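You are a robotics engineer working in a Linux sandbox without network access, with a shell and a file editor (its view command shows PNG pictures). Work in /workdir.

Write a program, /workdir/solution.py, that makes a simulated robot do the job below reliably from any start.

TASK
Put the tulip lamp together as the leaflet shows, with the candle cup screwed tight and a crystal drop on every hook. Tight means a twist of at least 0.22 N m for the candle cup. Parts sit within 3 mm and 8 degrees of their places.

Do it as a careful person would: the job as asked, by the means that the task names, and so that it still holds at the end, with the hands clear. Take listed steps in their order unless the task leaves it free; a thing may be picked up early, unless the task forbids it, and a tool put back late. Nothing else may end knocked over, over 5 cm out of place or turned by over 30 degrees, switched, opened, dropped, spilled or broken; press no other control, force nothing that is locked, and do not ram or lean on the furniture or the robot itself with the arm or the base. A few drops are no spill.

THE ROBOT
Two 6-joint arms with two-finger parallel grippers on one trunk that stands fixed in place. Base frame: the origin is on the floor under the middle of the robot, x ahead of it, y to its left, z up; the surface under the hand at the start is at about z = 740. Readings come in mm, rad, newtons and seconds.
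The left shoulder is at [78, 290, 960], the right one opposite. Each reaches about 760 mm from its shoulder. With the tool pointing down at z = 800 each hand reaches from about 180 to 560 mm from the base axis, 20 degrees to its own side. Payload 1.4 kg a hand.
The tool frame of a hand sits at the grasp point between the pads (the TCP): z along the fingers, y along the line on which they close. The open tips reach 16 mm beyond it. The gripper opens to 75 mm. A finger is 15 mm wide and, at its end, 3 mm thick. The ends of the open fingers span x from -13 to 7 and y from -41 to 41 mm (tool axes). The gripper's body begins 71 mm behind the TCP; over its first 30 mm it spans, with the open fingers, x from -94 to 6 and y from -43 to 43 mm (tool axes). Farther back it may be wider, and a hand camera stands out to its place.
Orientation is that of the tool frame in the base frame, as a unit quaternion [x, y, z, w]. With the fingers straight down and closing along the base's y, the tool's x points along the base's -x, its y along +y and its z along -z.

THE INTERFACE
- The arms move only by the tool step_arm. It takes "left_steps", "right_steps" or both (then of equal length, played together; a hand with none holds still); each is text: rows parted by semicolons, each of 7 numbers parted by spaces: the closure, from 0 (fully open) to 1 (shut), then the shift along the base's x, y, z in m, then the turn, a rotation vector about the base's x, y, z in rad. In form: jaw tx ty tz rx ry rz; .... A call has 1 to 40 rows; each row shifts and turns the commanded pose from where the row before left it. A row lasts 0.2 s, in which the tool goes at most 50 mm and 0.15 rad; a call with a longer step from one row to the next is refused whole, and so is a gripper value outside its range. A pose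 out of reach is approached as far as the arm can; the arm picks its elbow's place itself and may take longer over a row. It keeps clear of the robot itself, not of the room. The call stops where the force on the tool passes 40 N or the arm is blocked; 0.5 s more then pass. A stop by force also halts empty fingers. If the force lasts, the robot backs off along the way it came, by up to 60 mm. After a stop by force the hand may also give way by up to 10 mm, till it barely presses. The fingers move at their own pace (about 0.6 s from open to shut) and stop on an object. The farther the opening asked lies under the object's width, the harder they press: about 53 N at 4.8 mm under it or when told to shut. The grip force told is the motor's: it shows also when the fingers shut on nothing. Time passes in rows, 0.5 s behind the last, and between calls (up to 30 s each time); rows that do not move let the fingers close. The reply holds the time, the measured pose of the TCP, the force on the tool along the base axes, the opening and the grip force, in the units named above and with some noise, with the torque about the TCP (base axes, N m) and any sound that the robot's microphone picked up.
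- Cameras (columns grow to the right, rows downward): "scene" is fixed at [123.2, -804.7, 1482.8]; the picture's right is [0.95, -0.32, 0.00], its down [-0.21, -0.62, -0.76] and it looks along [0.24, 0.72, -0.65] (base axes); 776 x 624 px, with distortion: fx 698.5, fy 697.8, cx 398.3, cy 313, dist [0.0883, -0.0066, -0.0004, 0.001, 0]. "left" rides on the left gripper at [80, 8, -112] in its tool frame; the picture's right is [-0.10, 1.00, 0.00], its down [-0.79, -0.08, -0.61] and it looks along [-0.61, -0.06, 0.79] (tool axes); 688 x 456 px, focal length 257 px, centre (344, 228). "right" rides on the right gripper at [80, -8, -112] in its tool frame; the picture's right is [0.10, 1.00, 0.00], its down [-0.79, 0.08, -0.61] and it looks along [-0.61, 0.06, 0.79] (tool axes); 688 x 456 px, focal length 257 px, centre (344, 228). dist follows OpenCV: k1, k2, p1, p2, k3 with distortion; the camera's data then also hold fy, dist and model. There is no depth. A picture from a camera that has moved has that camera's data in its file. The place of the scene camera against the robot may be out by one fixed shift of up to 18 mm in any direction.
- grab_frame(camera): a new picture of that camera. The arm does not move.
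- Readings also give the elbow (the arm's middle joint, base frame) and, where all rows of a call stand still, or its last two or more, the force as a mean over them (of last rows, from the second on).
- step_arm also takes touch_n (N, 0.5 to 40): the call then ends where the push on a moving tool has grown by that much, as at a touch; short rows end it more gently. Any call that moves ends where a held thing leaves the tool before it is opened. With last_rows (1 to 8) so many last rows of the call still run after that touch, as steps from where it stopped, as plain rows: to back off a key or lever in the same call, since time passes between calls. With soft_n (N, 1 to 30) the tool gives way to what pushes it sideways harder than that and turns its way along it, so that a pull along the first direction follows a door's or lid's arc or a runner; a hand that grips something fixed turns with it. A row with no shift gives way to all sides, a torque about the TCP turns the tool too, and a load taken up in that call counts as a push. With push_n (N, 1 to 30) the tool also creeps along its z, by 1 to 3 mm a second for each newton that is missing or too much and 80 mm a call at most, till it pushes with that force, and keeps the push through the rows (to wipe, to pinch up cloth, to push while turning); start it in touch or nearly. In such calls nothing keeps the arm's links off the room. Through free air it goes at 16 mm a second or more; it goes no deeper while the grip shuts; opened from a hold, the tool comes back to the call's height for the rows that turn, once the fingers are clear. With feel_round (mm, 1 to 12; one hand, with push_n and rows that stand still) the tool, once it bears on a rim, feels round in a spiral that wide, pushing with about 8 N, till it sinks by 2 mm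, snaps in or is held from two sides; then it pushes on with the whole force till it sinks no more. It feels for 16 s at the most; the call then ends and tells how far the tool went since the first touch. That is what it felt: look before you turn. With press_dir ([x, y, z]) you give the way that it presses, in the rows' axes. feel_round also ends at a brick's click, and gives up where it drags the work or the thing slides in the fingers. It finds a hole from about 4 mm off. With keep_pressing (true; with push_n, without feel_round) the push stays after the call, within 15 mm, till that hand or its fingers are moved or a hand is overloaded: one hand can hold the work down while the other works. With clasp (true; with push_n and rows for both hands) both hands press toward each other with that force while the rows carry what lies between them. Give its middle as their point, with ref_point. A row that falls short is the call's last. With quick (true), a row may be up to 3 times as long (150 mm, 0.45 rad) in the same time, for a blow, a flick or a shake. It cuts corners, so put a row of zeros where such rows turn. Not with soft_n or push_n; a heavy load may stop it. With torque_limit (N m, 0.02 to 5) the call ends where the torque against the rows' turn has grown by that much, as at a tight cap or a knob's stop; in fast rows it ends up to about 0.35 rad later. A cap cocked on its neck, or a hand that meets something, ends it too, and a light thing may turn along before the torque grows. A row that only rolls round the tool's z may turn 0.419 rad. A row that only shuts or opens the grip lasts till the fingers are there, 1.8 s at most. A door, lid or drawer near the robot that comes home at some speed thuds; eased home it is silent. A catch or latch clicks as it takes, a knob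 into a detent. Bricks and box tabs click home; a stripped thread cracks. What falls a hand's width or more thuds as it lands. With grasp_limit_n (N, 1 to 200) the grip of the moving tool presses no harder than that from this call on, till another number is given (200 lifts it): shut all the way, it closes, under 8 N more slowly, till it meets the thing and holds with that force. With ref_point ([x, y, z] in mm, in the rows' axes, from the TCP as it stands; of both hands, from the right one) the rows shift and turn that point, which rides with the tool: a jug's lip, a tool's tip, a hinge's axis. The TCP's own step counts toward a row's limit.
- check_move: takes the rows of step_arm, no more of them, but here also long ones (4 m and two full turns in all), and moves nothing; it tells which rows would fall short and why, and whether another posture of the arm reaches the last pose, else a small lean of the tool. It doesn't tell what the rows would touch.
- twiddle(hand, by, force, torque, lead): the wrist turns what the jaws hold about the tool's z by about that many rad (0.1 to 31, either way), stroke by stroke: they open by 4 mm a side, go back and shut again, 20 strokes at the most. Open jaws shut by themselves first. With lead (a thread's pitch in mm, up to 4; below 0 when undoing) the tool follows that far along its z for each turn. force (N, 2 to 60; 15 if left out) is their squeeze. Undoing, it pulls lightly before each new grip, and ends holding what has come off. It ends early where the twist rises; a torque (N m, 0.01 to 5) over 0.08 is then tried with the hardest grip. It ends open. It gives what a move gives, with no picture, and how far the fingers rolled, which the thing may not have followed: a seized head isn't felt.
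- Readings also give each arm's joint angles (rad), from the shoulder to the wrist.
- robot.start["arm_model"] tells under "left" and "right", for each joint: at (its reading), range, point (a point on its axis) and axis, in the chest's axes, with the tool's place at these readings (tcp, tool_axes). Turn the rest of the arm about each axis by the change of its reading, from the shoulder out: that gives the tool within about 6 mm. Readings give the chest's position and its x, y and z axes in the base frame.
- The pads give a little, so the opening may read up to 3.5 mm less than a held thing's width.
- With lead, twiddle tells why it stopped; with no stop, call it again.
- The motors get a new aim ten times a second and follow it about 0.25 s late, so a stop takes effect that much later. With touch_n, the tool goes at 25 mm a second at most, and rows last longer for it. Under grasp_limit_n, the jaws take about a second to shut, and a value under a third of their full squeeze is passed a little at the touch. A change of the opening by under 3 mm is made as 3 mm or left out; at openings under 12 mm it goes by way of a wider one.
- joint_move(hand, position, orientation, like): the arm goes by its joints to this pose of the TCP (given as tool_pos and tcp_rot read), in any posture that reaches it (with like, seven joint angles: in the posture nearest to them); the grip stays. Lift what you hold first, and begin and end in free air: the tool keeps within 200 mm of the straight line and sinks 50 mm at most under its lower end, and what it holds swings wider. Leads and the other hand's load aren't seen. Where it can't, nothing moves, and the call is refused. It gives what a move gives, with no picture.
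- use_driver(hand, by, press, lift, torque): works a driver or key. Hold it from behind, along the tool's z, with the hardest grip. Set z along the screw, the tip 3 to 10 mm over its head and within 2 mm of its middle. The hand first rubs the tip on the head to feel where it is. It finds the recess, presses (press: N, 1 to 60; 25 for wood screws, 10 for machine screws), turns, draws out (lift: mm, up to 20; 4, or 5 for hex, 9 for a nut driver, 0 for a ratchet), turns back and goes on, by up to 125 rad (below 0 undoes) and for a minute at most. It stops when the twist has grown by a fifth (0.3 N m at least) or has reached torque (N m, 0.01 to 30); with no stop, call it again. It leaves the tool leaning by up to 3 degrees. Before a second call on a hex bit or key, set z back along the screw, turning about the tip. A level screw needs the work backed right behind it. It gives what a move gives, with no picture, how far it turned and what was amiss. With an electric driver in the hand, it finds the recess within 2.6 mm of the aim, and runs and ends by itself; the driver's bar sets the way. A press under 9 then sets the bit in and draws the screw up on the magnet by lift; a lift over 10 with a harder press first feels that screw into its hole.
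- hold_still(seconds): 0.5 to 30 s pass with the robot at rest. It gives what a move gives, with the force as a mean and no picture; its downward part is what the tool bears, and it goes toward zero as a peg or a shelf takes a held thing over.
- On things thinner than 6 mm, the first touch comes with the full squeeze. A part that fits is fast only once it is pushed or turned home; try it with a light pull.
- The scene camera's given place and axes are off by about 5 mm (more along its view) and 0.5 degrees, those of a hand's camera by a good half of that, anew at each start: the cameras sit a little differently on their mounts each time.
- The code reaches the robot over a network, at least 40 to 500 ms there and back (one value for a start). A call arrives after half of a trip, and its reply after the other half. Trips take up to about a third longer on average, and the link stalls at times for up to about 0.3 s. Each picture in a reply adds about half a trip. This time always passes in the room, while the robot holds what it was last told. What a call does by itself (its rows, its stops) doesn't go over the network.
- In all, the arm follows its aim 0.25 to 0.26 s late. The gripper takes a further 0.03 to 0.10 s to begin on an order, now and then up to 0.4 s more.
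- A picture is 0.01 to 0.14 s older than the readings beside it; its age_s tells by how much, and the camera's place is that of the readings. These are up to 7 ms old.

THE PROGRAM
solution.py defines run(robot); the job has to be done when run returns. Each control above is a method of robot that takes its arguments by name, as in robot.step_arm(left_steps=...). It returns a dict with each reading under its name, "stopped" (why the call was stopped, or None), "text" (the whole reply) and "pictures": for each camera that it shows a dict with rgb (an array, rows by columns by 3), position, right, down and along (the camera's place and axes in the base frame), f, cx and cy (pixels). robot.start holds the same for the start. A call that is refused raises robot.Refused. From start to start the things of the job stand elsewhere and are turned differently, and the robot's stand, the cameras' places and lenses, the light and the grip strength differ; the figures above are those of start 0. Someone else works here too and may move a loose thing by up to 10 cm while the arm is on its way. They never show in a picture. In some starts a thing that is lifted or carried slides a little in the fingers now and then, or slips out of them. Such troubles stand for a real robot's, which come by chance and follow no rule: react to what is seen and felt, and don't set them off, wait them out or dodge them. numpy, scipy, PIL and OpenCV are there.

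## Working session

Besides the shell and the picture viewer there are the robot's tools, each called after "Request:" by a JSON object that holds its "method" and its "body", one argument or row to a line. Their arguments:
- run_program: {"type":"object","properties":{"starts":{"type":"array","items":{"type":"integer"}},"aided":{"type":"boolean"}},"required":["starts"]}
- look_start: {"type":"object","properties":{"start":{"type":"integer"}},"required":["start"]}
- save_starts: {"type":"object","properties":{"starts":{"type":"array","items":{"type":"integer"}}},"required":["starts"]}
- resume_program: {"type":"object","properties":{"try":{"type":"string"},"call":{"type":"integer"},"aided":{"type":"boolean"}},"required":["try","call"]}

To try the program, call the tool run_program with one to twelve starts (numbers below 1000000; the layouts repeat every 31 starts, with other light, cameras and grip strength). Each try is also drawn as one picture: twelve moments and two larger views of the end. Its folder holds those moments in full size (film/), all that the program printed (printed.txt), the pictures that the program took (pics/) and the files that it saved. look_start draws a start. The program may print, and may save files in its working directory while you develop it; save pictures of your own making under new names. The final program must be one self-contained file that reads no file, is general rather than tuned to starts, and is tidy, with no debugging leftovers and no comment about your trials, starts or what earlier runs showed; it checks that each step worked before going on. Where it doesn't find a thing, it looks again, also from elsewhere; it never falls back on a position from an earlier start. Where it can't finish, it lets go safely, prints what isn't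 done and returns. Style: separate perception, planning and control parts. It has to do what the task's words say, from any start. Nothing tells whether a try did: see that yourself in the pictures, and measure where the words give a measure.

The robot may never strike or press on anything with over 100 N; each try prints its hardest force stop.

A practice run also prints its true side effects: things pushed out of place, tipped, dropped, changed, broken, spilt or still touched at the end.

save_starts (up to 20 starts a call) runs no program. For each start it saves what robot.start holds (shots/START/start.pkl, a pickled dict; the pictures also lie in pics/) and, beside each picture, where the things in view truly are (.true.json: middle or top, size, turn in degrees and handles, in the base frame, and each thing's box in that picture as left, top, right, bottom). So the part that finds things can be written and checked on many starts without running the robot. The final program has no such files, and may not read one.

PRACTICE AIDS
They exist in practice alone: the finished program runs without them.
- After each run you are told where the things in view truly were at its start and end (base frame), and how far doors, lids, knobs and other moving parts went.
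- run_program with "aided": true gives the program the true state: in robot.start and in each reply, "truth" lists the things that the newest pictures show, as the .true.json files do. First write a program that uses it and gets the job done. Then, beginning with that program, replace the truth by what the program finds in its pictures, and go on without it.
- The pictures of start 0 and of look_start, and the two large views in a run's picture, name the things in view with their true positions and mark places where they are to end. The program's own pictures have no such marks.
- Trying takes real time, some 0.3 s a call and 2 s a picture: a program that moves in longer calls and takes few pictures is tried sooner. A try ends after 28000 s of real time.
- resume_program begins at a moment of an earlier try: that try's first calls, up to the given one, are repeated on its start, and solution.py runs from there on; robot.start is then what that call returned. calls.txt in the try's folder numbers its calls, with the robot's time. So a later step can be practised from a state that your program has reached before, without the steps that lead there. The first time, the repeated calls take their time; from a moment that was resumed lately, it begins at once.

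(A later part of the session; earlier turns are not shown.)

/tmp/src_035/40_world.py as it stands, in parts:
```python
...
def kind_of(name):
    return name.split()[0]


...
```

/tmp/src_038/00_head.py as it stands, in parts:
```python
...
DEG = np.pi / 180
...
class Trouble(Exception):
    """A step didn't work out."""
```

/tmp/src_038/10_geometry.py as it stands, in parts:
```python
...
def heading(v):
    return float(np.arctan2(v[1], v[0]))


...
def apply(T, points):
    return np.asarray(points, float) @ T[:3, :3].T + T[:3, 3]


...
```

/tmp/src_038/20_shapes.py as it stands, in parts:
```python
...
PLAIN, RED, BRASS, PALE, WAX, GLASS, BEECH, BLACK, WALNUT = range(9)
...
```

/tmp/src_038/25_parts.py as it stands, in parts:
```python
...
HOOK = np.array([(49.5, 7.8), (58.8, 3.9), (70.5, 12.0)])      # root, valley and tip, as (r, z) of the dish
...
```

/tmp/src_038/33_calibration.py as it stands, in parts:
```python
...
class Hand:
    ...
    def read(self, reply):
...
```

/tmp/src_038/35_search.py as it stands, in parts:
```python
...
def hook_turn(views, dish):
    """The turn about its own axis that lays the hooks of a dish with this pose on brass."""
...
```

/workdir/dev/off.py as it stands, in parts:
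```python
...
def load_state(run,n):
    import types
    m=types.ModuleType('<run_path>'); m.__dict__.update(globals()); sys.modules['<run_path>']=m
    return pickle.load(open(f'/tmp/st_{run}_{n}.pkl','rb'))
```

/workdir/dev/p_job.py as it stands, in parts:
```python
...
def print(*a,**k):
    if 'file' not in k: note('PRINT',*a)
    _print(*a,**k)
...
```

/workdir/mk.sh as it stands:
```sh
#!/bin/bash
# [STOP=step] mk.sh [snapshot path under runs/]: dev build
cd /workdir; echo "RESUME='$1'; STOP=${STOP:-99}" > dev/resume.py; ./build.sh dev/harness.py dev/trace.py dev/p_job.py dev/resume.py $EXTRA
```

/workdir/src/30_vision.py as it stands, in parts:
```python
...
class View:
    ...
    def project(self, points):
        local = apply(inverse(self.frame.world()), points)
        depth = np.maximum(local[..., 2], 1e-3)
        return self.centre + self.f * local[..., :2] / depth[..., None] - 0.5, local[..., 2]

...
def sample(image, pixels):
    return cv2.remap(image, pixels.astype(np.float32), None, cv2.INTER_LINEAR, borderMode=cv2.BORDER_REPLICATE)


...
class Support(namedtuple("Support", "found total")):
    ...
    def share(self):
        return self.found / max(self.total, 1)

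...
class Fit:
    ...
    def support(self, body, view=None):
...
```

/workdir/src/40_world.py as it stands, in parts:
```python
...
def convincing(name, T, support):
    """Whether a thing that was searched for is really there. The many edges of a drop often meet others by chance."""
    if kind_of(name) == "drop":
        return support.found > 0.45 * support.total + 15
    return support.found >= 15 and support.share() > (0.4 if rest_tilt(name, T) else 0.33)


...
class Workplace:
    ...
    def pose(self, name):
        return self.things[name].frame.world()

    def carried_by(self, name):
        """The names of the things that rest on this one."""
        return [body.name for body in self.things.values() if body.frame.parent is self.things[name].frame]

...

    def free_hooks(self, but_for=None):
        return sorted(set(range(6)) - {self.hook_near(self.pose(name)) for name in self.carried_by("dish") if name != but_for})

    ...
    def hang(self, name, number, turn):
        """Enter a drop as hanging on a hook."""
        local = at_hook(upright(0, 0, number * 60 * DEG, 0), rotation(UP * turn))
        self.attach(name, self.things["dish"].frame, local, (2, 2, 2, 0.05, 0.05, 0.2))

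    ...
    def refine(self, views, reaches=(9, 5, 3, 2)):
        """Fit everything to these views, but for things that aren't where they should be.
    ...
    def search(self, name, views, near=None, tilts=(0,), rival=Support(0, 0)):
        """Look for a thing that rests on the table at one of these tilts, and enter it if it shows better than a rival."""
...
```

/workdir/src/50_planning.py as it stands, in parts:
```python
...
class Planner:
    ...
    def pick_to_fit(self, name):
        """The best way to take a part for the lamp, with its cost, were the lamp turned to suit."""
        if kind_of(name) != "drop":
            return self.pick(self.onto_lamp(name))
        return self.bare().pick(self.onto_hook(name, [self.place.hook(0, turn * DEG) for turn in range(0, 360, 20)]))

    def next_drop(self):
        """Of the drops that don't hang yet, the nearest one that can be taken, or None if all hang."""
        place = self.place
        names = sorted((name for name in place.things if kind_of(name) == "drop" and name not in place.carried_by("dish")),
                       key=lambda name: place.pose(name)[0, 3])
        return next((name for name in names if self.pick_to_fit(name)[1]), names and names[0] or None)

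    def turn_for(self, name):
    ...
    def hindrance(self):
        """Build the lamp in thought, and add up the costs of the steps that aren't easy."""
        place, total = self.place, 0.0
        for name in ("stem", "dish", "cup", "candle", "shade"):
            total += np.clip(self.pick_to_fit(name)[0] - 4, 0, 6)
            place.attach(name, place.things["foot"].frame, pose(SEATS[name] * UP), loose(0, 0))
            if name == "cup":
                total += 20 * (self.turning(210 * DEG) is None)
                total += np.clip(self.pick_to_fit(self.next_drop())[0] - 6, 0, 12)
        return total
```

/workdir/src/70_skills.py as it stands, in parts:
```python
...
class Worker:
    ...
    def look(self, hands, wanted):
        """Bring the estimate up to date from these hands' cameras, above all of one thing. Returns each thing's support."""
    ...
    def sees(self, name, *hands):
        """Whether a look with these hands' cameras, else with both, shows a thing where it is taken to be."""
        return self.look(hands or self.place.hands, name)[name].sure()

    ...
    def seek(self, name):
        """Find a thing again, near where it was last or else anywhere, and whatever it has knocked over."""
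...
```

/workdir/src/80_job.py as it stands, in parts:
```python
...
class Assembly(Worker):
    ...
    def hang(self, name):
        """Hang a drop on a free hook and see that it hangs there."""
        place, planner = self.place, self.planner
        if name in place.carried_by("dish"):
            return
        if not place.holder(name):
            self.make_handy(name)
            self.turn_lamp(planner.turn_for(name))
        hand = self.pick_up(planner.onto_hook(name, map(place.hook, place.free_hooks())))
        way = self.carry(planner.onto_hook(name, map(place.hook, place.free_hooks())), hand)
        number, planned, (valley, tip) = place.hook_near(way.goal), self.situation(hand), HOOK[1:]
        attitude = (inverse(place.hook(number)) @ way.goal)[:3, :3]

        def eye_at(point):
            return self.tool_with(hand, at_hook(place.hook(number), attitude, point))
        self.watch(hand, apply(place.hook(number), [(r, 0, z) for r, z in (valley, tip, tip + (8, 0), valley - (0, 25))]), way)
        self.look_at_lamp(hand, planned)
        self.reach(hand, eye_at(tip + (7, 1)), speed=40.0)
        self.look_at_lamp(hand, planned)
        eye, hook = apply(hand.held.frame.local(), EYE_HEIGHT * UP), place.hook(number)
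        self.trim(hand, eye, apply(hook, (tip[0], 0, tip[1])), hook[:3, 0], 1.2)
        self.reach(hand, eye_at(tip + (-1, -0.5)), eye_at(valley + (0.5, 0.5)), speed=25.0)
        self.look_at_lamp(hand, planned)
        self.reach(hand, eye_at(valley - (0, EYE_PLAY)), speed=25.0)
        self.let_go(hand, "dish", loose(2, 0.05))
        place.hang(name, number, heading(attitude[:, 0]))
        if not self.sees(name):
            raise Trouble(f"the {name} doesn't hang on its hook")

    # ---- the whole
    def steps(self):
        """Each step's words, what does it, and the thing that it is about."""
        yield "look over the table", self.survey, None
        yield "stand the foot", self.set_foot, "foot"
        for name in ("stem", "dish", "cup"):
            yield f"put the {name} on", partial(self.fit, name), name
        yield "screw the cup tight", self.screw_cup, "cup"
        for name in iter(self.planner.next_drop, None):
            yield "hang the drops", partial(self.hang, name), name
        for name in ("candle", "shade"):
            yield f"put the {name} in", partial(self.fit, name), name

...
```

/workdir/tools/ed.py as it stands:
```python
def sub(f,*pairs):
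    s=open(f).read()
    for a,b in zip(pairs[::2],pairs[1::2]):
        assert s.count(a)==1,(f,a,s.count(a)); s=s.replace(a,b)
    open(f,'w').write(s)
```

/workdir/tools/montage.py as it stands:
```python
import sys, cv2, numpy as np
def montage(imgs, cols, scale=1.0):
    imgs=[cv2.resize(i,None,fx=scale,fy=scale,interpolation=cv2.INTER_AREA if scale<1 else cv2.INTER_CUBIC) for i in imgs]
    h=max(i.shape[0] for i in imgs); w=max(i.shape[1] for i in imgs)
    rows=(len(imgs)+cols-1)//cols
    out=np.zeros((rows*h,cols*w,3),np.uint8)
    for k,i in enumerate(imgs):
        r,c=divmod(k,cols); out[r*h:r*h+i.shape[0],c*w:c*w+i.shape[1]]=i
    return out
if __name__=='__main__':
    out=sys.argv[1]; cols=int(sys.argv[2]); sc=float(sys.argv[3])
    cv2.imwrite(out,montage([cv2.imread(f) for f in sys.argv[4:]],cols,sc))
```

```bash
cd /workdir && python3 - <<'E'
import sys; sys.path.insert(0,'tools')
from ed import sub
sub('src/50_planning.py',
'''    def next_drop(self):
        """Of the drops that don't hang yet, the nearest one that can be taken, or None if all hang."""
        place = self.place
        names = sorted((name for name in place.things if kind_of(name) == "drop" and name not in place.carried_by("dish")),
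                       key=lambda name: place.pose(name)[0, 3])
        return next((name for name in names if self.pick_to_fit(name)[1]), names and names[0] or None)
''','''    def next_drop(self):
        """Of the drops that don't hang yet, the nearest one that can be taken, else the nearest, with the cost."""
        names = sorted(self.place.unhung(), key=lambda name: self.place.pose(name)[0, 3])
        costs = ((name, self.pick_to_fit(name)[0]) for name in names)
        return next((each for each in costs if each[1] < np.inf), (names[0], np.inf))
''',
'''np.clip(self.pick_to_fit(self.next_drop())[0] - 6, 0, 12)''','''np.clip(self.next_drop()[1] - 6, 0, 12)''')
sub('src/40_world.py','''    def free_hooks(self''','''    def unhung(self):
        return [name for name in self.things if kind_of(name) == "drop" and name not in self.carried_by("dish")]

    def free_hooks(self''')
sub('src/80_job.py','''        for name in iter(self.planner.next_drop, None):
            yield "hang the drops", partial(self.hang, name), name
''','''        while self.place.unhung():
            name = self.planner.next_drop()[0]
            yield "hang the drops", partial(self.hang, name), name
''')
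E
cat > tools/stat_hang.py <<'E'
import glob,re,sys
for f in sorted(glob.glob('/workdir/runs/%s*/log.txt'%sys.argv[1])):
    L=open(f).read().split('\n'); out=[]; cur=None
    for i,l in enumerate(L):
        m=re.search(r'c hang drop (\d)',l)
        if m: cur=m.group(1)
        if 'let_go' in l and 'dish' in l:
            x=next((y for y in L[i:] if 'look' in y),''); m=re.search(r'dr%s:(\d+)/(\d+)'%cur,x); out.append(m.group(1)+'/'+m.group(2) if m else '-')
    print(f.split('/')[-2],*out)
E
python3 tools/stat_hang.py 03[01]
```

```text
030_start62
030_start63
030_start64 77/401 75/381 74/372 74/364 74/365 72/347
030_start65 75/389 77/333 76/385 75/354 80/390 76/341
030_start66
030_start68
030_start69
030_start70
031_start101 66/368 72/387 69/341 73/394 64/365 69/401
031_start105 78/404 81/381 70/303 66/400 66/400 74/394
031_start106
031_start112 78/387 64/365 77/390 78/392 76/403 75/398
031_start117 77/388 72/402 71/409 75/395 70/400 72/370
031_start93 79/387 78/384 76/371 75/394 75/384 73/402
031_start94 70/309 74/315 69/344 70/356 72/355 73/337
031_start98 76/391 76/390 78/393 78/390 77/391 76/394
```

```bash
cd /workdir && python3 - <<'E'
import sys; sys.path.insert(0,'tools')
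from ed import sub
sub('src/80_job.py','''        if not self.sees(name):
            raise Trouble(f"the {name} doesn't hang on its hook")
''','''        support = self.look(place.hands, name)
        if not convincing(name, place.pose(name), support[name]):
            raise Trouble(f"the {name} doesn't hang on its hook")
        for other in place.carried_by("dish"):
            if support[other].total > 80 and support[other].share() < 0.33:
                self.seek(other)
''')
E
sed -i 's/DROP_P=dict(.*); DROP_AT/DROP_P=dict(foot=0.2,stem=1,dish=0.2,cup=0.7,drop=1,candle=1,shade=1); DROP_AT/' dev/p_drop.py; EXTRA=dev/p_drop.py ./mk.sh
```

```text
2920 solution.py
```

Request:
{"method": "run_program", "body": {
  "starts": [3,4,6,9,11,15],
  "aided": true
}}

```text
start 3: the program ran to its end; ended at 900 s after 432 calls; force stops 0; side effects: none; picture: runs/039_start3/film.png
truly, at the start (base frame, mm): lamp foot middle [481.0, -65.0, 816.0], turned -78.0 degrees; lamp stem middle [656.0, -22.0, 790.0], turned 131.0 degrees; drip dish middle [455.0, 140.0, 747.0], turned 60.0 degrees; crystal drop middle [426.0, -296.0, 782.0], turned 19.0 degrees; crystal drop middle [449.0, -362.0, 782.0], turned 19.0 degrees; crystal drop middle [471.0, -428.0, 782.0], turned 19.0 degrees; crystal drop middle [492.0, -273.0, 782.0], turned 19.0 degrees; crystal drop middle [515.0, -339.0, 782.0], turned 19.0 degrees; crystal drop middle [538.0, -405.0, 782.0], turned 19.0 degrees; stub candle middle [661.0, 170.0, 780.0], turned -17.0 degrees; tulip shade middle [658.0, 261.0, 801.0], turned 162.0 degrees; candle cup middle [418.0, 368.0, 760.0], turned 74.0 degrees; candle block middle [510.0, 340.0, 752.0], turned -90.0 degrees; prism rack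 middle [482.0, -350.0, 754.0], turned -71.0 degrees
truly, at the end (base frame, mm): lamp foot middle [449.0, -22.0, 816.0], turned 88.0 degrees; lamp stem middle [448.0, -22.0, 820.0], turned -41.0 degrees; drip dish middle [448.0, -23.0, 877.0], turned -132.0 degrees; crystal drop middle [394.0, -38.0, 756.0], turned 55.0 degrees; crystal drop middle [449.0, -362.0, 782.0], turned 19.0 degrees; crystal drop middle [471.0, -428.0, 782.0], turned 19.0 degrees; crystal drop middle [493.0, -273.0, 782.0], turned 19.0 degrees; crystal drop middle [515.0, -339.0, 782.0], turned 19.0 degrees; crystal drop middle [538.0, -405.0, 782.0], turned 19.0 degrees; stub candle middle [661.0, 170.0, 780.0], turned -17.0 degrees; tulip shade middle [658.0, 261.0, 801.0], turned 162.0 degrees; candle cup middle [449.0, -22.0, 900.0], turned -176.0 degrees; prism rack middle [482.0, -350.0, 754.0], turned -71.0 degrees; candle block middle [510.0, 340.0, 752.0], turned -90.0 degrees
Trouble: the foot slipped out
Trouble: the foot slipped out
Trouble: the stem slipped out
Trouble: the drop 4 doesn't hang on its hook
Trouble: the drop 4 is out of reach
Trouble: the drop 4 is out of reach
Trouble: the drop 4 is nowhere to be seen
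Trouble: the drop 4 is out of reach
Trouble: the drop 4 is out of reach
Not done: hang the drops

start 4: the program ran to its end; ended at 1261 s after 561 calls; force stops 0; side effects: none; picture: runs/039_start4/film.png
truly, at the start (base frame, mm): lamp foot middle [522.0, -60.0, 816.0], turned 98.0 degrees; lamp stem middle [626.0, 98.0, 790.0], turned -160.0 degrees; drip dish middle [345.0, 48.0, 747.0], turned -45.0 degrees; crystal drop middle [384.0, -223.0, 782.0], turned 5.0 degrees; crystal drop middle [390.0, -293.0, 782.0], turned 5.0 degrees; crystal drop middle [397.0, -363.0, 782.0], turned 5.0 degrees; crystal drop middle [454.0, -217.0, 782.0], turned 5.0 degrees; crystal drop middle [460.0, -287.0, 782.0], turned 5.0 degrees; crystal drop middle [467.0, -356.0, 782.0], turned 5.0 degrees; stub candle middle [542.0, 113.0, 780.0], turned 4.0 degrees; tulip shade middle [385.0, 250.0, 801.0], turned -48.0 degrees; candle cup middle [354.0, 388.0, 760.0], turned 20.0 degrees; prism rack middle [425.0, -290.0, 754.0], turned -85.0 degrees; candle block middle [460.0, 390.0, 752.0], turned -90.0 degrees
truly, at the end (base frame, mm): lamp foot middle [448.0, -65.0, 816.0], turned 104.0 degrees; lamp stem middle [449.0, -66.0, 820.0], turned 178.0 degrees; drip dish middle [449.0, -65.0, 877.0], turned -88.0 degrees; crystal drop middle [500.0, -93.0, 839.0], turned 154.0 degrees; crystal drop middle [498.0, -35.0, 839.0], turned -147.0 degrees; crystal drop middle [447.0, -7.0, 839.0], turned -85.0 degrees; crystal drop middle [400.0, -96.0, 839.0], turned 35.0 degrees; crystal drop middle [398.0, -38.0, 839.0], turned -30.0 degrees; crystal drop middle [451.0, -123.0, 839.0], turned 92.0 degrees; tulip shade middle [449.0, -66.0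, 964.0], turned -57.0 degrees; candle cup middle [448.0, -65.0, 900.0], turned 35.0 degrees; candle block middle [460.0, 390.0, 752.0], turned -90.0 degrees; prism rack middle [425.0, -290.0, 754.0], turned -85.0 degrees
Trouble: the stem slipped out
Trouble: the dish slipped out
Trouble: the candle doesn't sit in the hand as it should
Trouble: the shade slipped out
The lamp is together.

start 6: the program ran to its end; ended at 1469 s after 654 calls; force stops 0; side effects: none; picture: runs/039_start6/film.png
truly, at the start (base frame, mm): lamp foot middle [476.0, -161.0, 816.0], turned 98.0 degrees; lamp stem middle [570.0, 323.0, 790.0], turned 8.0 degrees; drip dish middle [397.0, 86.0, 747.0], turned 156.0 degrees; crystal drop middle [325.0, -330.0, 782.0], turned 31.0 degrees; crystal drop middle [362.0, -390.0, 782.0], turned 31.0 degrees; crystal drop middle [398.0, -450.0, 782.0], turned 31.0 degrees; crystal drop middle [385.0, -294.0, 782.0], turned 31.0 degrees; crystal drop middle [421.0, -354.0, 782.0], turned 31.0 degrees; crystal drop middle [458.0, -414.0, 782.0], turned 31.0 degrees; stub candle middle [339.0, 264.0, 780.0], turned 106.0 degrees; tulip shade middle [599.0, 166.0, 801.0], turned -70.0 degrees; candle cup middle [563.0, 406.0, 760.0], turned 28.0 degrees; prism rack middle [391.0, -372.0, 754.0], turned -59.0 degrees; candle block middle [460.0, 290.0, 752.0], turned -90.0 degrees
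truly, at the end (base frame, mm): lamp foot middle [458.0, -65.0, 816.0], turned 115.0 degrees; lamp stem middle [458.0, -65.0, 820.0], turned -44.0 degrees; drip dish middle [458.0, -66.0, 877.0], turned 149.0 degrees; crystal drop middle [459.0, -8.0, 839.0], turned -89.0 degrees; crystal drop middle [509.0, -37.0, 839.0], turned -149.0 degrees; crystal drop middle [407.0, -94.0, 839.0], turned 30.0 degrees; crystal drop middle [508.0, -95.0, 839.0], turned 151.0 degrees; crystal drop middle [409.0, -36.0, 839.0], turned -30.0 degrees; crystal drop middle [458.0, -124.0, 839.0], turned 90.0 degrees; tulip shade middle [457.0, -65.0, 964.0], turned 102.0 degrees; candle cup middle [458.0, -65.0, 900.0], turned -37.0 degrees; prism rack middle [392.0, -372.0, 754.0], turned -59.0 degrees; candle block middle [441.0, 287.0, 752.0], turned -83.0 degrees
Trouble: the stem slipped out
Trouble: the stem doesn't sit in its place
Trouble: the cup slipped out
Trouble: the drop 4 slipped out
Trouble: the drop 4 slipped out
Trouble: the candle slipped out
Trouble: the shade slipped out
Trouble: the shade doesn't sit in the hand as it should
The lamp is together.

start 9: the program ran to its end; ended at 1943 s after 887 calls; force stops 0; side effects: none; picture: runs/039_start9/film.png
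truly, at the start (base frame, mm): lamp foot middle [660.0, 134.0, 816.0], turned 143.0 degrees; lamp stem middle [580.0, -64.0, 790.0], turned 144.0 degrees; drip dish middle [441.0, 47.0, 747.0], turned 126.0 degrees; crystal drop middle [389.0, -169.0, 782.0], turned 5.0 degrees; crystal drop middle [395.0, -239.0, 782.0], turned 5.0 degrees; crystal drop middle [401.0, -309.0, 782.0], turned 5.0 degrees; crystal drop middle [459.0, -163.0, 782.0], turned 5.0 degrees; crystal drop middle [465.0, -233.0, 782.0], turned 5.0 degrees; crystal drop middle [471.0, -303.0, 782.0], turned 5.0 degrees; stub candle middle [507.0, 255.0, 780.0], turned 172.0 degrees; tulip shade middle [391.0, 246.0, 801.0], turned -164.0 degrees; candle cup middle [389.0, 353.0, 760.0], turned 53.0 degrees; prism rack middle [430.0, -236.0, 754.0], turned -85.0 degrees; candle block middle [510.0, 440.0, 752.0], turned -90.0 degrees
truly, at the end (base frame, mm): lamp foot middle [482.0, 177.0, 816.0], turned -159.0 degrees; lamp stem middle [481.0, 176.0, 820.0], turned -133.0 degrees; drip dish middle [482.0, 177.0, 877.0], turned -159.0 degrees; crystal drop middle [527.0, 140.0, 839.0], turned 142.0 degrees; crystal drop middle [536.0, 197.0, 839.0], turned -159.0 degrees; crystal drop middle [491.0, 234.0, 839.0], turned -102.0 degrees; crystal drop middle [437.0, 214.0, 839.0], turned -39.0 degrees; crystal drop middle [428.0, 156.0, 839.0], turned 21.0 degrees; crystal drop middle [472.0, 119.0, 839.0], turned 81.0 degrees; stub candle middle [482.0, 177.0, 943.0], turned -134.0 degrees; tulip shade middle [483.0, 178.0, 964.0], turned 129.0 degrees; candle cup middle [482.0, 177.0, 900.0], turned -164.0 degrees; prism rack middle [430.0, -236.0, 754.0], turned -85.0 degrees; candle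 block middle [510.0, 440.0, 752.0], turned -90.0 degrees
Trouble: the stem slipped out
Trouble: the cup slipped out
Trouble: the cup slipped out
Trouble: the drop 4 slipped out
Trouble: the drop 4 slipped out
Trouble: the drop 4 is out of reach
Trouble: the drop 4 is out of reach
Trouble: the drop 4 doesn't hang on its hook
Trouble: the candle slipped out
Trouble: the candle has to be taken anew
Trouble: the candle doesn't sit in the hand as it should
Trouble: the candle doesn't sit in its place
Trouble: the shade slipped out
The lamp is together.

start 11: the program ran to its end; ended at 1602 s after 697 calls; force stops 0; side effects: none; picture: runs/039_start11/film.png
truly, at the start (base frame, mm): lamp foot middle [609.0, -151.0, 816.0], turned 56.0 degrees; lamp stem middle [468.0, -45.0, 790.0], turned 162.0 degrees; drip dish middle [339.0, 147.0, 747.0], turned 144.0 degrees; crystal drop middle [406.0, -151.0, 782.0], turned 0.0 degrees; crystal drop middle [405.0, -222.0, 782.0], turned 0.0 degrees; crystal drop middle [405.0, -292.0, 782.0], turned 0.0 degrees; crystal drop middle [476.0, -152.0, 782.0], turned 0.0 degrees; crystal drop middle [475.0, -222.0, 782.0], turned 0.0 degrees; crystal drop middle [475.0, -292.0, 782.0], turned 0.0 degrees; stub candle middle [686.0, 76.0, 780.0], turned 127.0 degrees; tulip shade middle [597.0, 35.0, 801.0], turned -155.0 degrees; candle cup middle [378.0, 439.0, 760.0], turned -106.0 degrees; prism rack middle [440.0, -222.0, 754.0], turned -90.0 degrees
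truly, at the end (base frame, mm): lamp foot middle [392.0, 33.0, 816.0], turned -20.0 degrees; lamp stem middle [392.0, 34.0, 820.0], turned -42.0 degrees; drip dish middle [392.0, 33.0, 877.0], turned 34.0 degrees; crystal drop middle [387.0, 91.0, 839.0], turned -85.0 degrees; crystal drop middle [439.0, 66.0, 839.0], turned -145.0 degrees; crystal drop middle [444.0, 8.0, 839.0], turned 155.0 degrees; crystal drop middle [396.0, -25.0, 839.0], turned 95.0 degrees; crystal drop middle [344.0, 0.0, 839.0], turned 35.0 degrees; crystal drop middle [339.0, 58.0, 839.0], turned -25.0 degrees; stub candle middle [392.0, 33.0, 943.0], turned 63.0 degrees; tulip shade middle [392.0, 32.0, 964.0], turned 126.0 degrees; candle cup middle [392.0, 33.0, 900.0], turned 104.0 degrees; candle block middle [460.0, 440.0, 752.0], turned -90.0 degrees; prism rack middle [440.0, -222.0, 754.0], turned -90.0 degrees
Trouble: the stem slipped out
Trouble: the cup slipped out
Trouble: the candle slipped out
Trouble: the candle is out of reach
Trouble: the shade slipped out
Trouble: the candle is out of reach
Trouble: the candle is out of reach
The lamp is together.

start 15: the program ran to its end; ended at 1463 s after 701 calls; force stops 0; side effects: none; picture: runs/039_start15/film.png
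truly, at the start (base frame, mm): lamp foot middle [668.0, 19.0, 816.0], turned 140.0 degrees; lamp stem middle [524.0, -138.0, 790.0], turned 111.0 degrees; drip dish middle [386.0, -85.0, 747.0], turned 144.0 degrees; crystal drop middle [373.0, -283.0, 782.0], turned 23.0 degrees; crystal drop middle [401.0, -347.0, 782.0], turned 23.0 degrees; crystal drop middle [428.0, -412.0, 782.0], turned 23.0 degrees; crystal drop middle [438.0, -255.0, 782.0], turned 23.0 degrees; crystal drop middle [465.0, -320.0, 782.0], turned 23.0 degrees; crystal drop middle [493.0, -384.0, 782.0], turned 23.0 degrees; stub candle middle [510.0, -6.0, 780.0], turned 20.0 degrees; tulip shade middle [395.0, 264.0, 801.0], turned -57.0 degrees; candle cup middle [457.0, 92.0, 760.0], turned 97.0 degrees; prism rack middle [433.0, -333.0, 754.0], turned -67.0 degrees; candle block middle [510.0, 340.0, 752.0], turned -90.0 degrees
truly, at the end (base frame, mm): lamp foot middle [530.0, 240.0, 816.0], turned 50.0 degrees; lamp stem middle [529.0, 240.0, 820.0], turned -5.0 degrees; drip dish middle [529.0, 241.0, 877.0], turned 66.0 degrees; crystal drop middle [564.0, 194.0, 839.0], turned 128.0 degrees; crystal drop middle [587.0, 248.0, 839.0], turned 7.0 degrees; crystal drop middle [495.0, 287.0, 839.0], turned -52.0 degrees; crystal drop middle [472.0, 234.0, 839.0], turned 12.0 degrees; crystal drop middle [507.0, 187.0, 839.0], turned 67.0 degrees; stub candle middle [530.0, 241.0, 943.0], turned 49.0 degrees; tulip shade middle [530.0, 239.0, 964.0], turned 5.0 degrees; candle cup middle [530.0, 240.0, 900.0], turned 27.0 degrees; prism rack middle [434.0, -333.0, 754.0], turned -67.0 degrees; candle block middle [510.0, 340.0, 752.0], turned -90.0 degrees
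Trouble: the stem slipped out
Trouble: the stem doesn't sit in its place
Trouble: the cup slipped out
Trouble: the drop 5 slipped out
Trouble: the drop 5 is out of reach
Trouble: the candle doesn't sit in the hand as it should
Trouble: the shade slipped out
The lamp is together.
```

```bash
cd /workdir; cat > tools/ev <<'E'
#!/bin/bash
# ev run fromcall count: events without the small moves
awk -v n=$2 '$1+0>=n' /workdir/runs/$1*/log.txt | grep -v -e nudge -e ' follow ' -e jaws -e ' park ' -e 'trim' -e '!! \(bring\|fit\|hang\|pick_up\|recover\)' -e back_out -e 'search foot True' -e 'seek foot' -e 'relocate foot True' -e ' bring ' | sed "s/ | \(stem\|cup\|candle\)\[ *-\?0\.[0-9] .*//; s/| drop . eye r5[678].*//; s/ \+[0-9]\+s \+[0-9]\+c//" | head -$3 | cut -c1-${W:-200}
E
chmod +x tools/ev; grep -n "LETTING\|PRINT" runs/039_start3/log.txt | cut -c1-100 | head -12; tools/ev 039_start3 $(grep "LETTING FALL drop" runs/039_start3/log.txt | head -1 | awk '{print $1}') 24
```

```text
64:  50   121s   52c LETTING FALL foot [471.1 -66.8 772.4]
68:  53   126s   52c PRINT Trouble: the foot slipped out
92:  67   156s   67c PRINT Trouble: the foot slipped out
138:  98   211s   83c LETTING FALL stem [638.4 -25.8 762. ]
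143: 101   215s   83c PRINT Trouble: the stem slipped out
367: 283   604s  151c LETTING FALL drop 4 [ 415.1 -301.   773.9]
390: 306   636s  156c PRINT Trouble: the drop 4 doesn't hang on its hook
428: 337   704s  181c PRINT Trouble: the drop 4 is out of reach
459: 365   765s  204c PRINT Trouble: the drop 4 is out of reach
498: 407   843s  229c PRINT Trouble: the drop 4 is nowhere to be seen
516: 418   869s  237c PRINT Trouble: the drop 4 is out of reach
533: 428   886s  246c PRINT Trouble: the drop 4 is out of reach
 283 LETTING FALL drop 4 [ 415.1 -301.   773.9]
 287    search_in_hand INHAND drop 4 True 0.34
 287   look R fo:49/386 ra:70/824 dr4:75/182 dr5:77/181 dr6:69/154 | drop 4 eye r267.9 side78.3 z-60.1 lean2.4 c[ -18.7 -267.2] z5.5 TRUE c[ -23. -270.] z6.0 t0 ft0
 289   look R fo:53/393 ra:74/721 dr4:76/273 dr5:80/179 dr6:69/153 | drop 4 eye r268.4 side77.7 z-28.9 lean1.3 c[ -20.9 -268. ] z36.7 TRUE c[ -24. -270.] z37.0 t0 ft0
 290  watch R arr Way0.0
 293  look LR fo:48/932 sh:35/164 di:44/316 ra:68/271 le:72/187 dr4:81/386 | drop 4 eye r95.9 side0.7 z11.7 lean0.6 c[-94.2 -15.7] z74.9 TRUE c[-94. -16.] z76.0 t1 ft0
 296  look LR fo:54/908 sh:38/164 di:45/322 ra:65/262 le:77/208 dr4:82/379 | drop 4 eye r78.5 side-1.3 z12.4 lean0.8 c[-77.5 -12.1] z75.6 TRUE c[-77. -12.] z77.0 t1 ft0
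 300  look LR fo:55/883 sh:40/168 di:40/279 ra:73/234 le:76/205 st:70/171 dr4:76/383 | drop 4 eye r59.5 side0.3 z5.3 lean0.6 c[-58.6 -10.3] z68.4 TRUE c[-58. -10.] z70.0 t0 ft0
 301  let_go R dish [..6]
 306   search foot False 
 306  look LR fo:46/1344 sh:42/158 di:32/721 ra:68/249 le:71/188 st:69/159 dr4:24/385 
 306 PRINT Trouble: the drop 4 doesn't hang on its hook
 306 recover drop 4
 309  seek drop 4
 314    search drop 4 False 
 314   relocate drop 4 False [379. -22. 803.]
 314   views_from [..4]
 332    search drop 4 True [406. -68.]
 332   relocate drop 4 True [406. -68. 745.]
 337 hang drop 4
 337  make_handy drop 4
 337   !! make_handy the drop 4 is out of reach
 337 PRINT Trouble: the drop 4 is out of reach
 337 recover drop 4
```

```bash
cd /workdir && sed -n 78,92p runs/039_start3/log.txt | sed "s/ bias.*F\[/ F[/" | cut -c1-170; python3 dev/ov.py 039_start3 2.5 2 299,dish,110 300,dish,110 305,dish,110 306,dish,110
```

```text
  58   130s   66c  pick_up foot
  58   130s   66c   approach foot Pick(right,tilt30,az0) [..1]
  59   145s   66c    jaws R (45,) -> 44.9
  60   147s   66c    follow R miss[-0.1  1.6  1.9] q[  3   2 -12  12   0   4] F[ 0 -1  0] 
  61   147s   67c    look R fo:67/357
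  62   150s   67c    follow R miss[ 0.1  0.4 -1. ] q[ 1  3 -2  0  0  0] F[-1  0 -1] 
  63   150s   67c    look R fo:69/408 di:70/154
  64   152s   67c    follow R miss[ 0.   0.9 -0.2] q[ 0  1 -1 -1 -3 -1] F[ 0  0 -1] 
  64   152s   67c    trim R 0.84
  65   153s   67c   jaws R (0, 200) -> 7.4
  66   155s   67c REPLY step_arm stopped in row 8 (right hand): the held thing left the tool; the commanded pose is now the measured one | right joints allow a turn about
  67   156s   67c    !! follow the foot slipped out
  67   156s   67c   !! pick_up the foot slipped out
  67   156s   67c  !! set_foot the foot slipped out
  67   156s   67c PRINT Trouble: the foot slipped out
```

View /workdir/view/m.png

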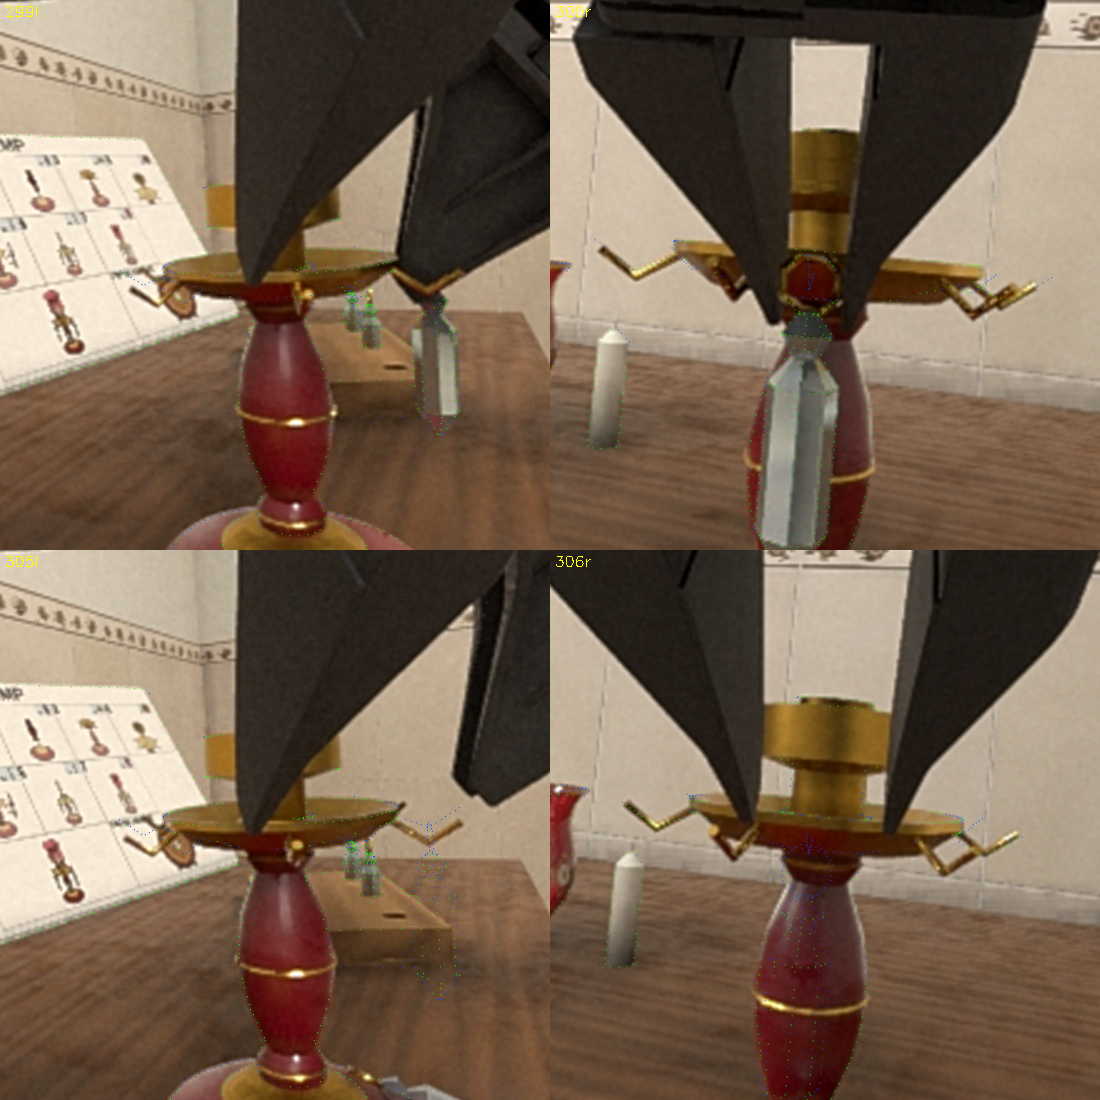

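```bash
cd /workdir && awk '$1+0>=222 && $1+0<=283' runs/039_start3/log.txt | grep -v -e nudge -e jaws -e ' follow ' -e trim | cut -c1-150 | tail -36; grep -n "grab_frame" runs/039_start3/calls.txt | awk -F: '$1>235 && $1<285' | head -12
```

```text
 223   397s  112c  look LR fo:67/1067 di:60/408 ra:78/529 cu:79/423 | cup[ -0.6   1.  142.8] lean0.3 TRUE c[0. 0.] z144.0 t0 ft0
 223   397s  112c screw_cup
 223   397s  112c  get_round_cup 3.67
 223   397s  112c   turning ('right', 'tilt 15 start 500 stroke 210')
 223   397s  112c   approach foot Pick(right,tilt15,az0) [..4]
 224   400s  113c    park L [..36]
 227   408s  113c    look R fo:70/588 di:68/172 st:21/14 cu:76/229 | cup[ -0.8   1.  143. ] lean0.4 TRUE c[0. 0.] z144.0 t0 ft0
 229   411s  113c    look R fo:65/744 di:69/206 st:13/46 cu:66/284 | cup[ -0.8   1.  143.3] lean0.3 TRUE c[0. 0.] z144.0 t0 ft0
 232   423s  114c  twist 0.05
 232   423s  114c  release_cup R 0.00
 238   445s  115c  twist 0.06
 238   445s  115c  release_cup R 0.00
 244   467s  116c  twist 0.07
 244   467s  116c  release_cup R 0.00
 250   489s  116c  twist 0.05
 250   489s  116c  release_cup R 0.00
 256   511s  117c  twist 0.09
 256   511s  117c  release_cup R 0.00
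 262   532s  118c  twist 0.22
 262   532s  118c  release_cup R 0.00
 265   541s  119c  tighten R 7.81 5.06 0.07
 268   546s  119c   twist 0.26
 269   548s  119c   twist 0.34
 270   550s  119c   twist 0.5
 271   553s  119c   twist 0.62
 272   554s  119c   release_cup R 0.00
 275   558s  128c hang drop 4
 275   558s  128c  make_handy drop 4
 275   558s  146c  turn_lamp 0.00
 275   558s  146c  pick_up drop 4
 275   558s  149c   approach drop 4 Pick(right,tilt55,az0) [..1]
 278   595s  150c    look R fo:51/344 ra:71/911 dr4:81/159 dr5:80/154 | cup[  0.2   1.3 139.4] lean0.2 TRUE c[0. 0.] z140.0 t0 ft0
 280   598s  151c    look R fo:45/354 ra:69/974 dr4:73/181 dr5:80/166 dr6:71/153 | cup[  0.2   1.3 139.7] lean0.2 TRUE c[0. 0.] z140.0 t0 ft0
 283   604s  151c LETTING FALL drop 4 [ 415.1 -301.   773.9]
240:240 446.4 s grab_frame
246:246 468.5 s grab_frame
252:252 490.5 s grab_frame
258:258 512.0 s grab_frame
264:264 533.7 s grab_frame
274:274 555.4 s grab_frame
278:278 594.9 s grab_frame
280:280 597.8 s grab_frame
```

```bash
cd /workdir && python3 dev/ov.py 039_start3 2 3 258,dish,100 264,dish,100 274,dish,100; OMP_NUM_THREADS=1 python3 dev/replay.py 039_start3 264 274 293; cat > /tmp/t2.py <<'E'
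exec(open('/workdir/dev/off.py').read())
for n,k in ((264,1),(274,1),(293,2)):
    A,V=load_state('039_start3',n); W=A.place; V=V[-k:]; W.refine(V); d=W.pose('dish')
    turns = np.arange(-30, 30, 4) * DEG
    wire = HOOK[1] + np.linspace(0, 0.9, 6)[:, None] * (HOOK[2] - HOOK[1])
    angles = (turns[:, None] + np.arange(6) * 60 * DEG)[..., None]
    points = np.stack(np.broadcast_arrays(np.cos(angles) * wire[:, 0], np.sin(angles) * wire[:, 0], wire[:, 1]), axis=-1)
    for view in V:
        brass = view.maps[BRASS]; thin = cv2.GaussianBlur(brass - cv2.morphologyEx(brass, cv2.MORPH_OPEN, np.ones((9, 9))), (0, 0), 1.2)
        print(n,'%.0f'%(heading(d[:,0])/DEG),(100*sample(thin, view.project(apply(d, points.reshape(len(turns), -1, 3)))[0]).mean(1)).round().astype(int),hook_turn(V,d)/DEG)
E
python3 /tmp/t2.py
```

```text
saved
264 102 [12 21 13  9  6  7  7  8  9  7 16  2 11  2  4] -26.0
274 76 [ 1  0  1  4  5  6 15  4  6  2  2  1  8  0  1] -6.0
293 69 [ 5  5  6 10  6  8 15 14 12 10  9  8  9  8  6] -8.0
293 69 [10  8 15 25 24 25 17 10 19  9 11 19 18 16 16] -8.0
```

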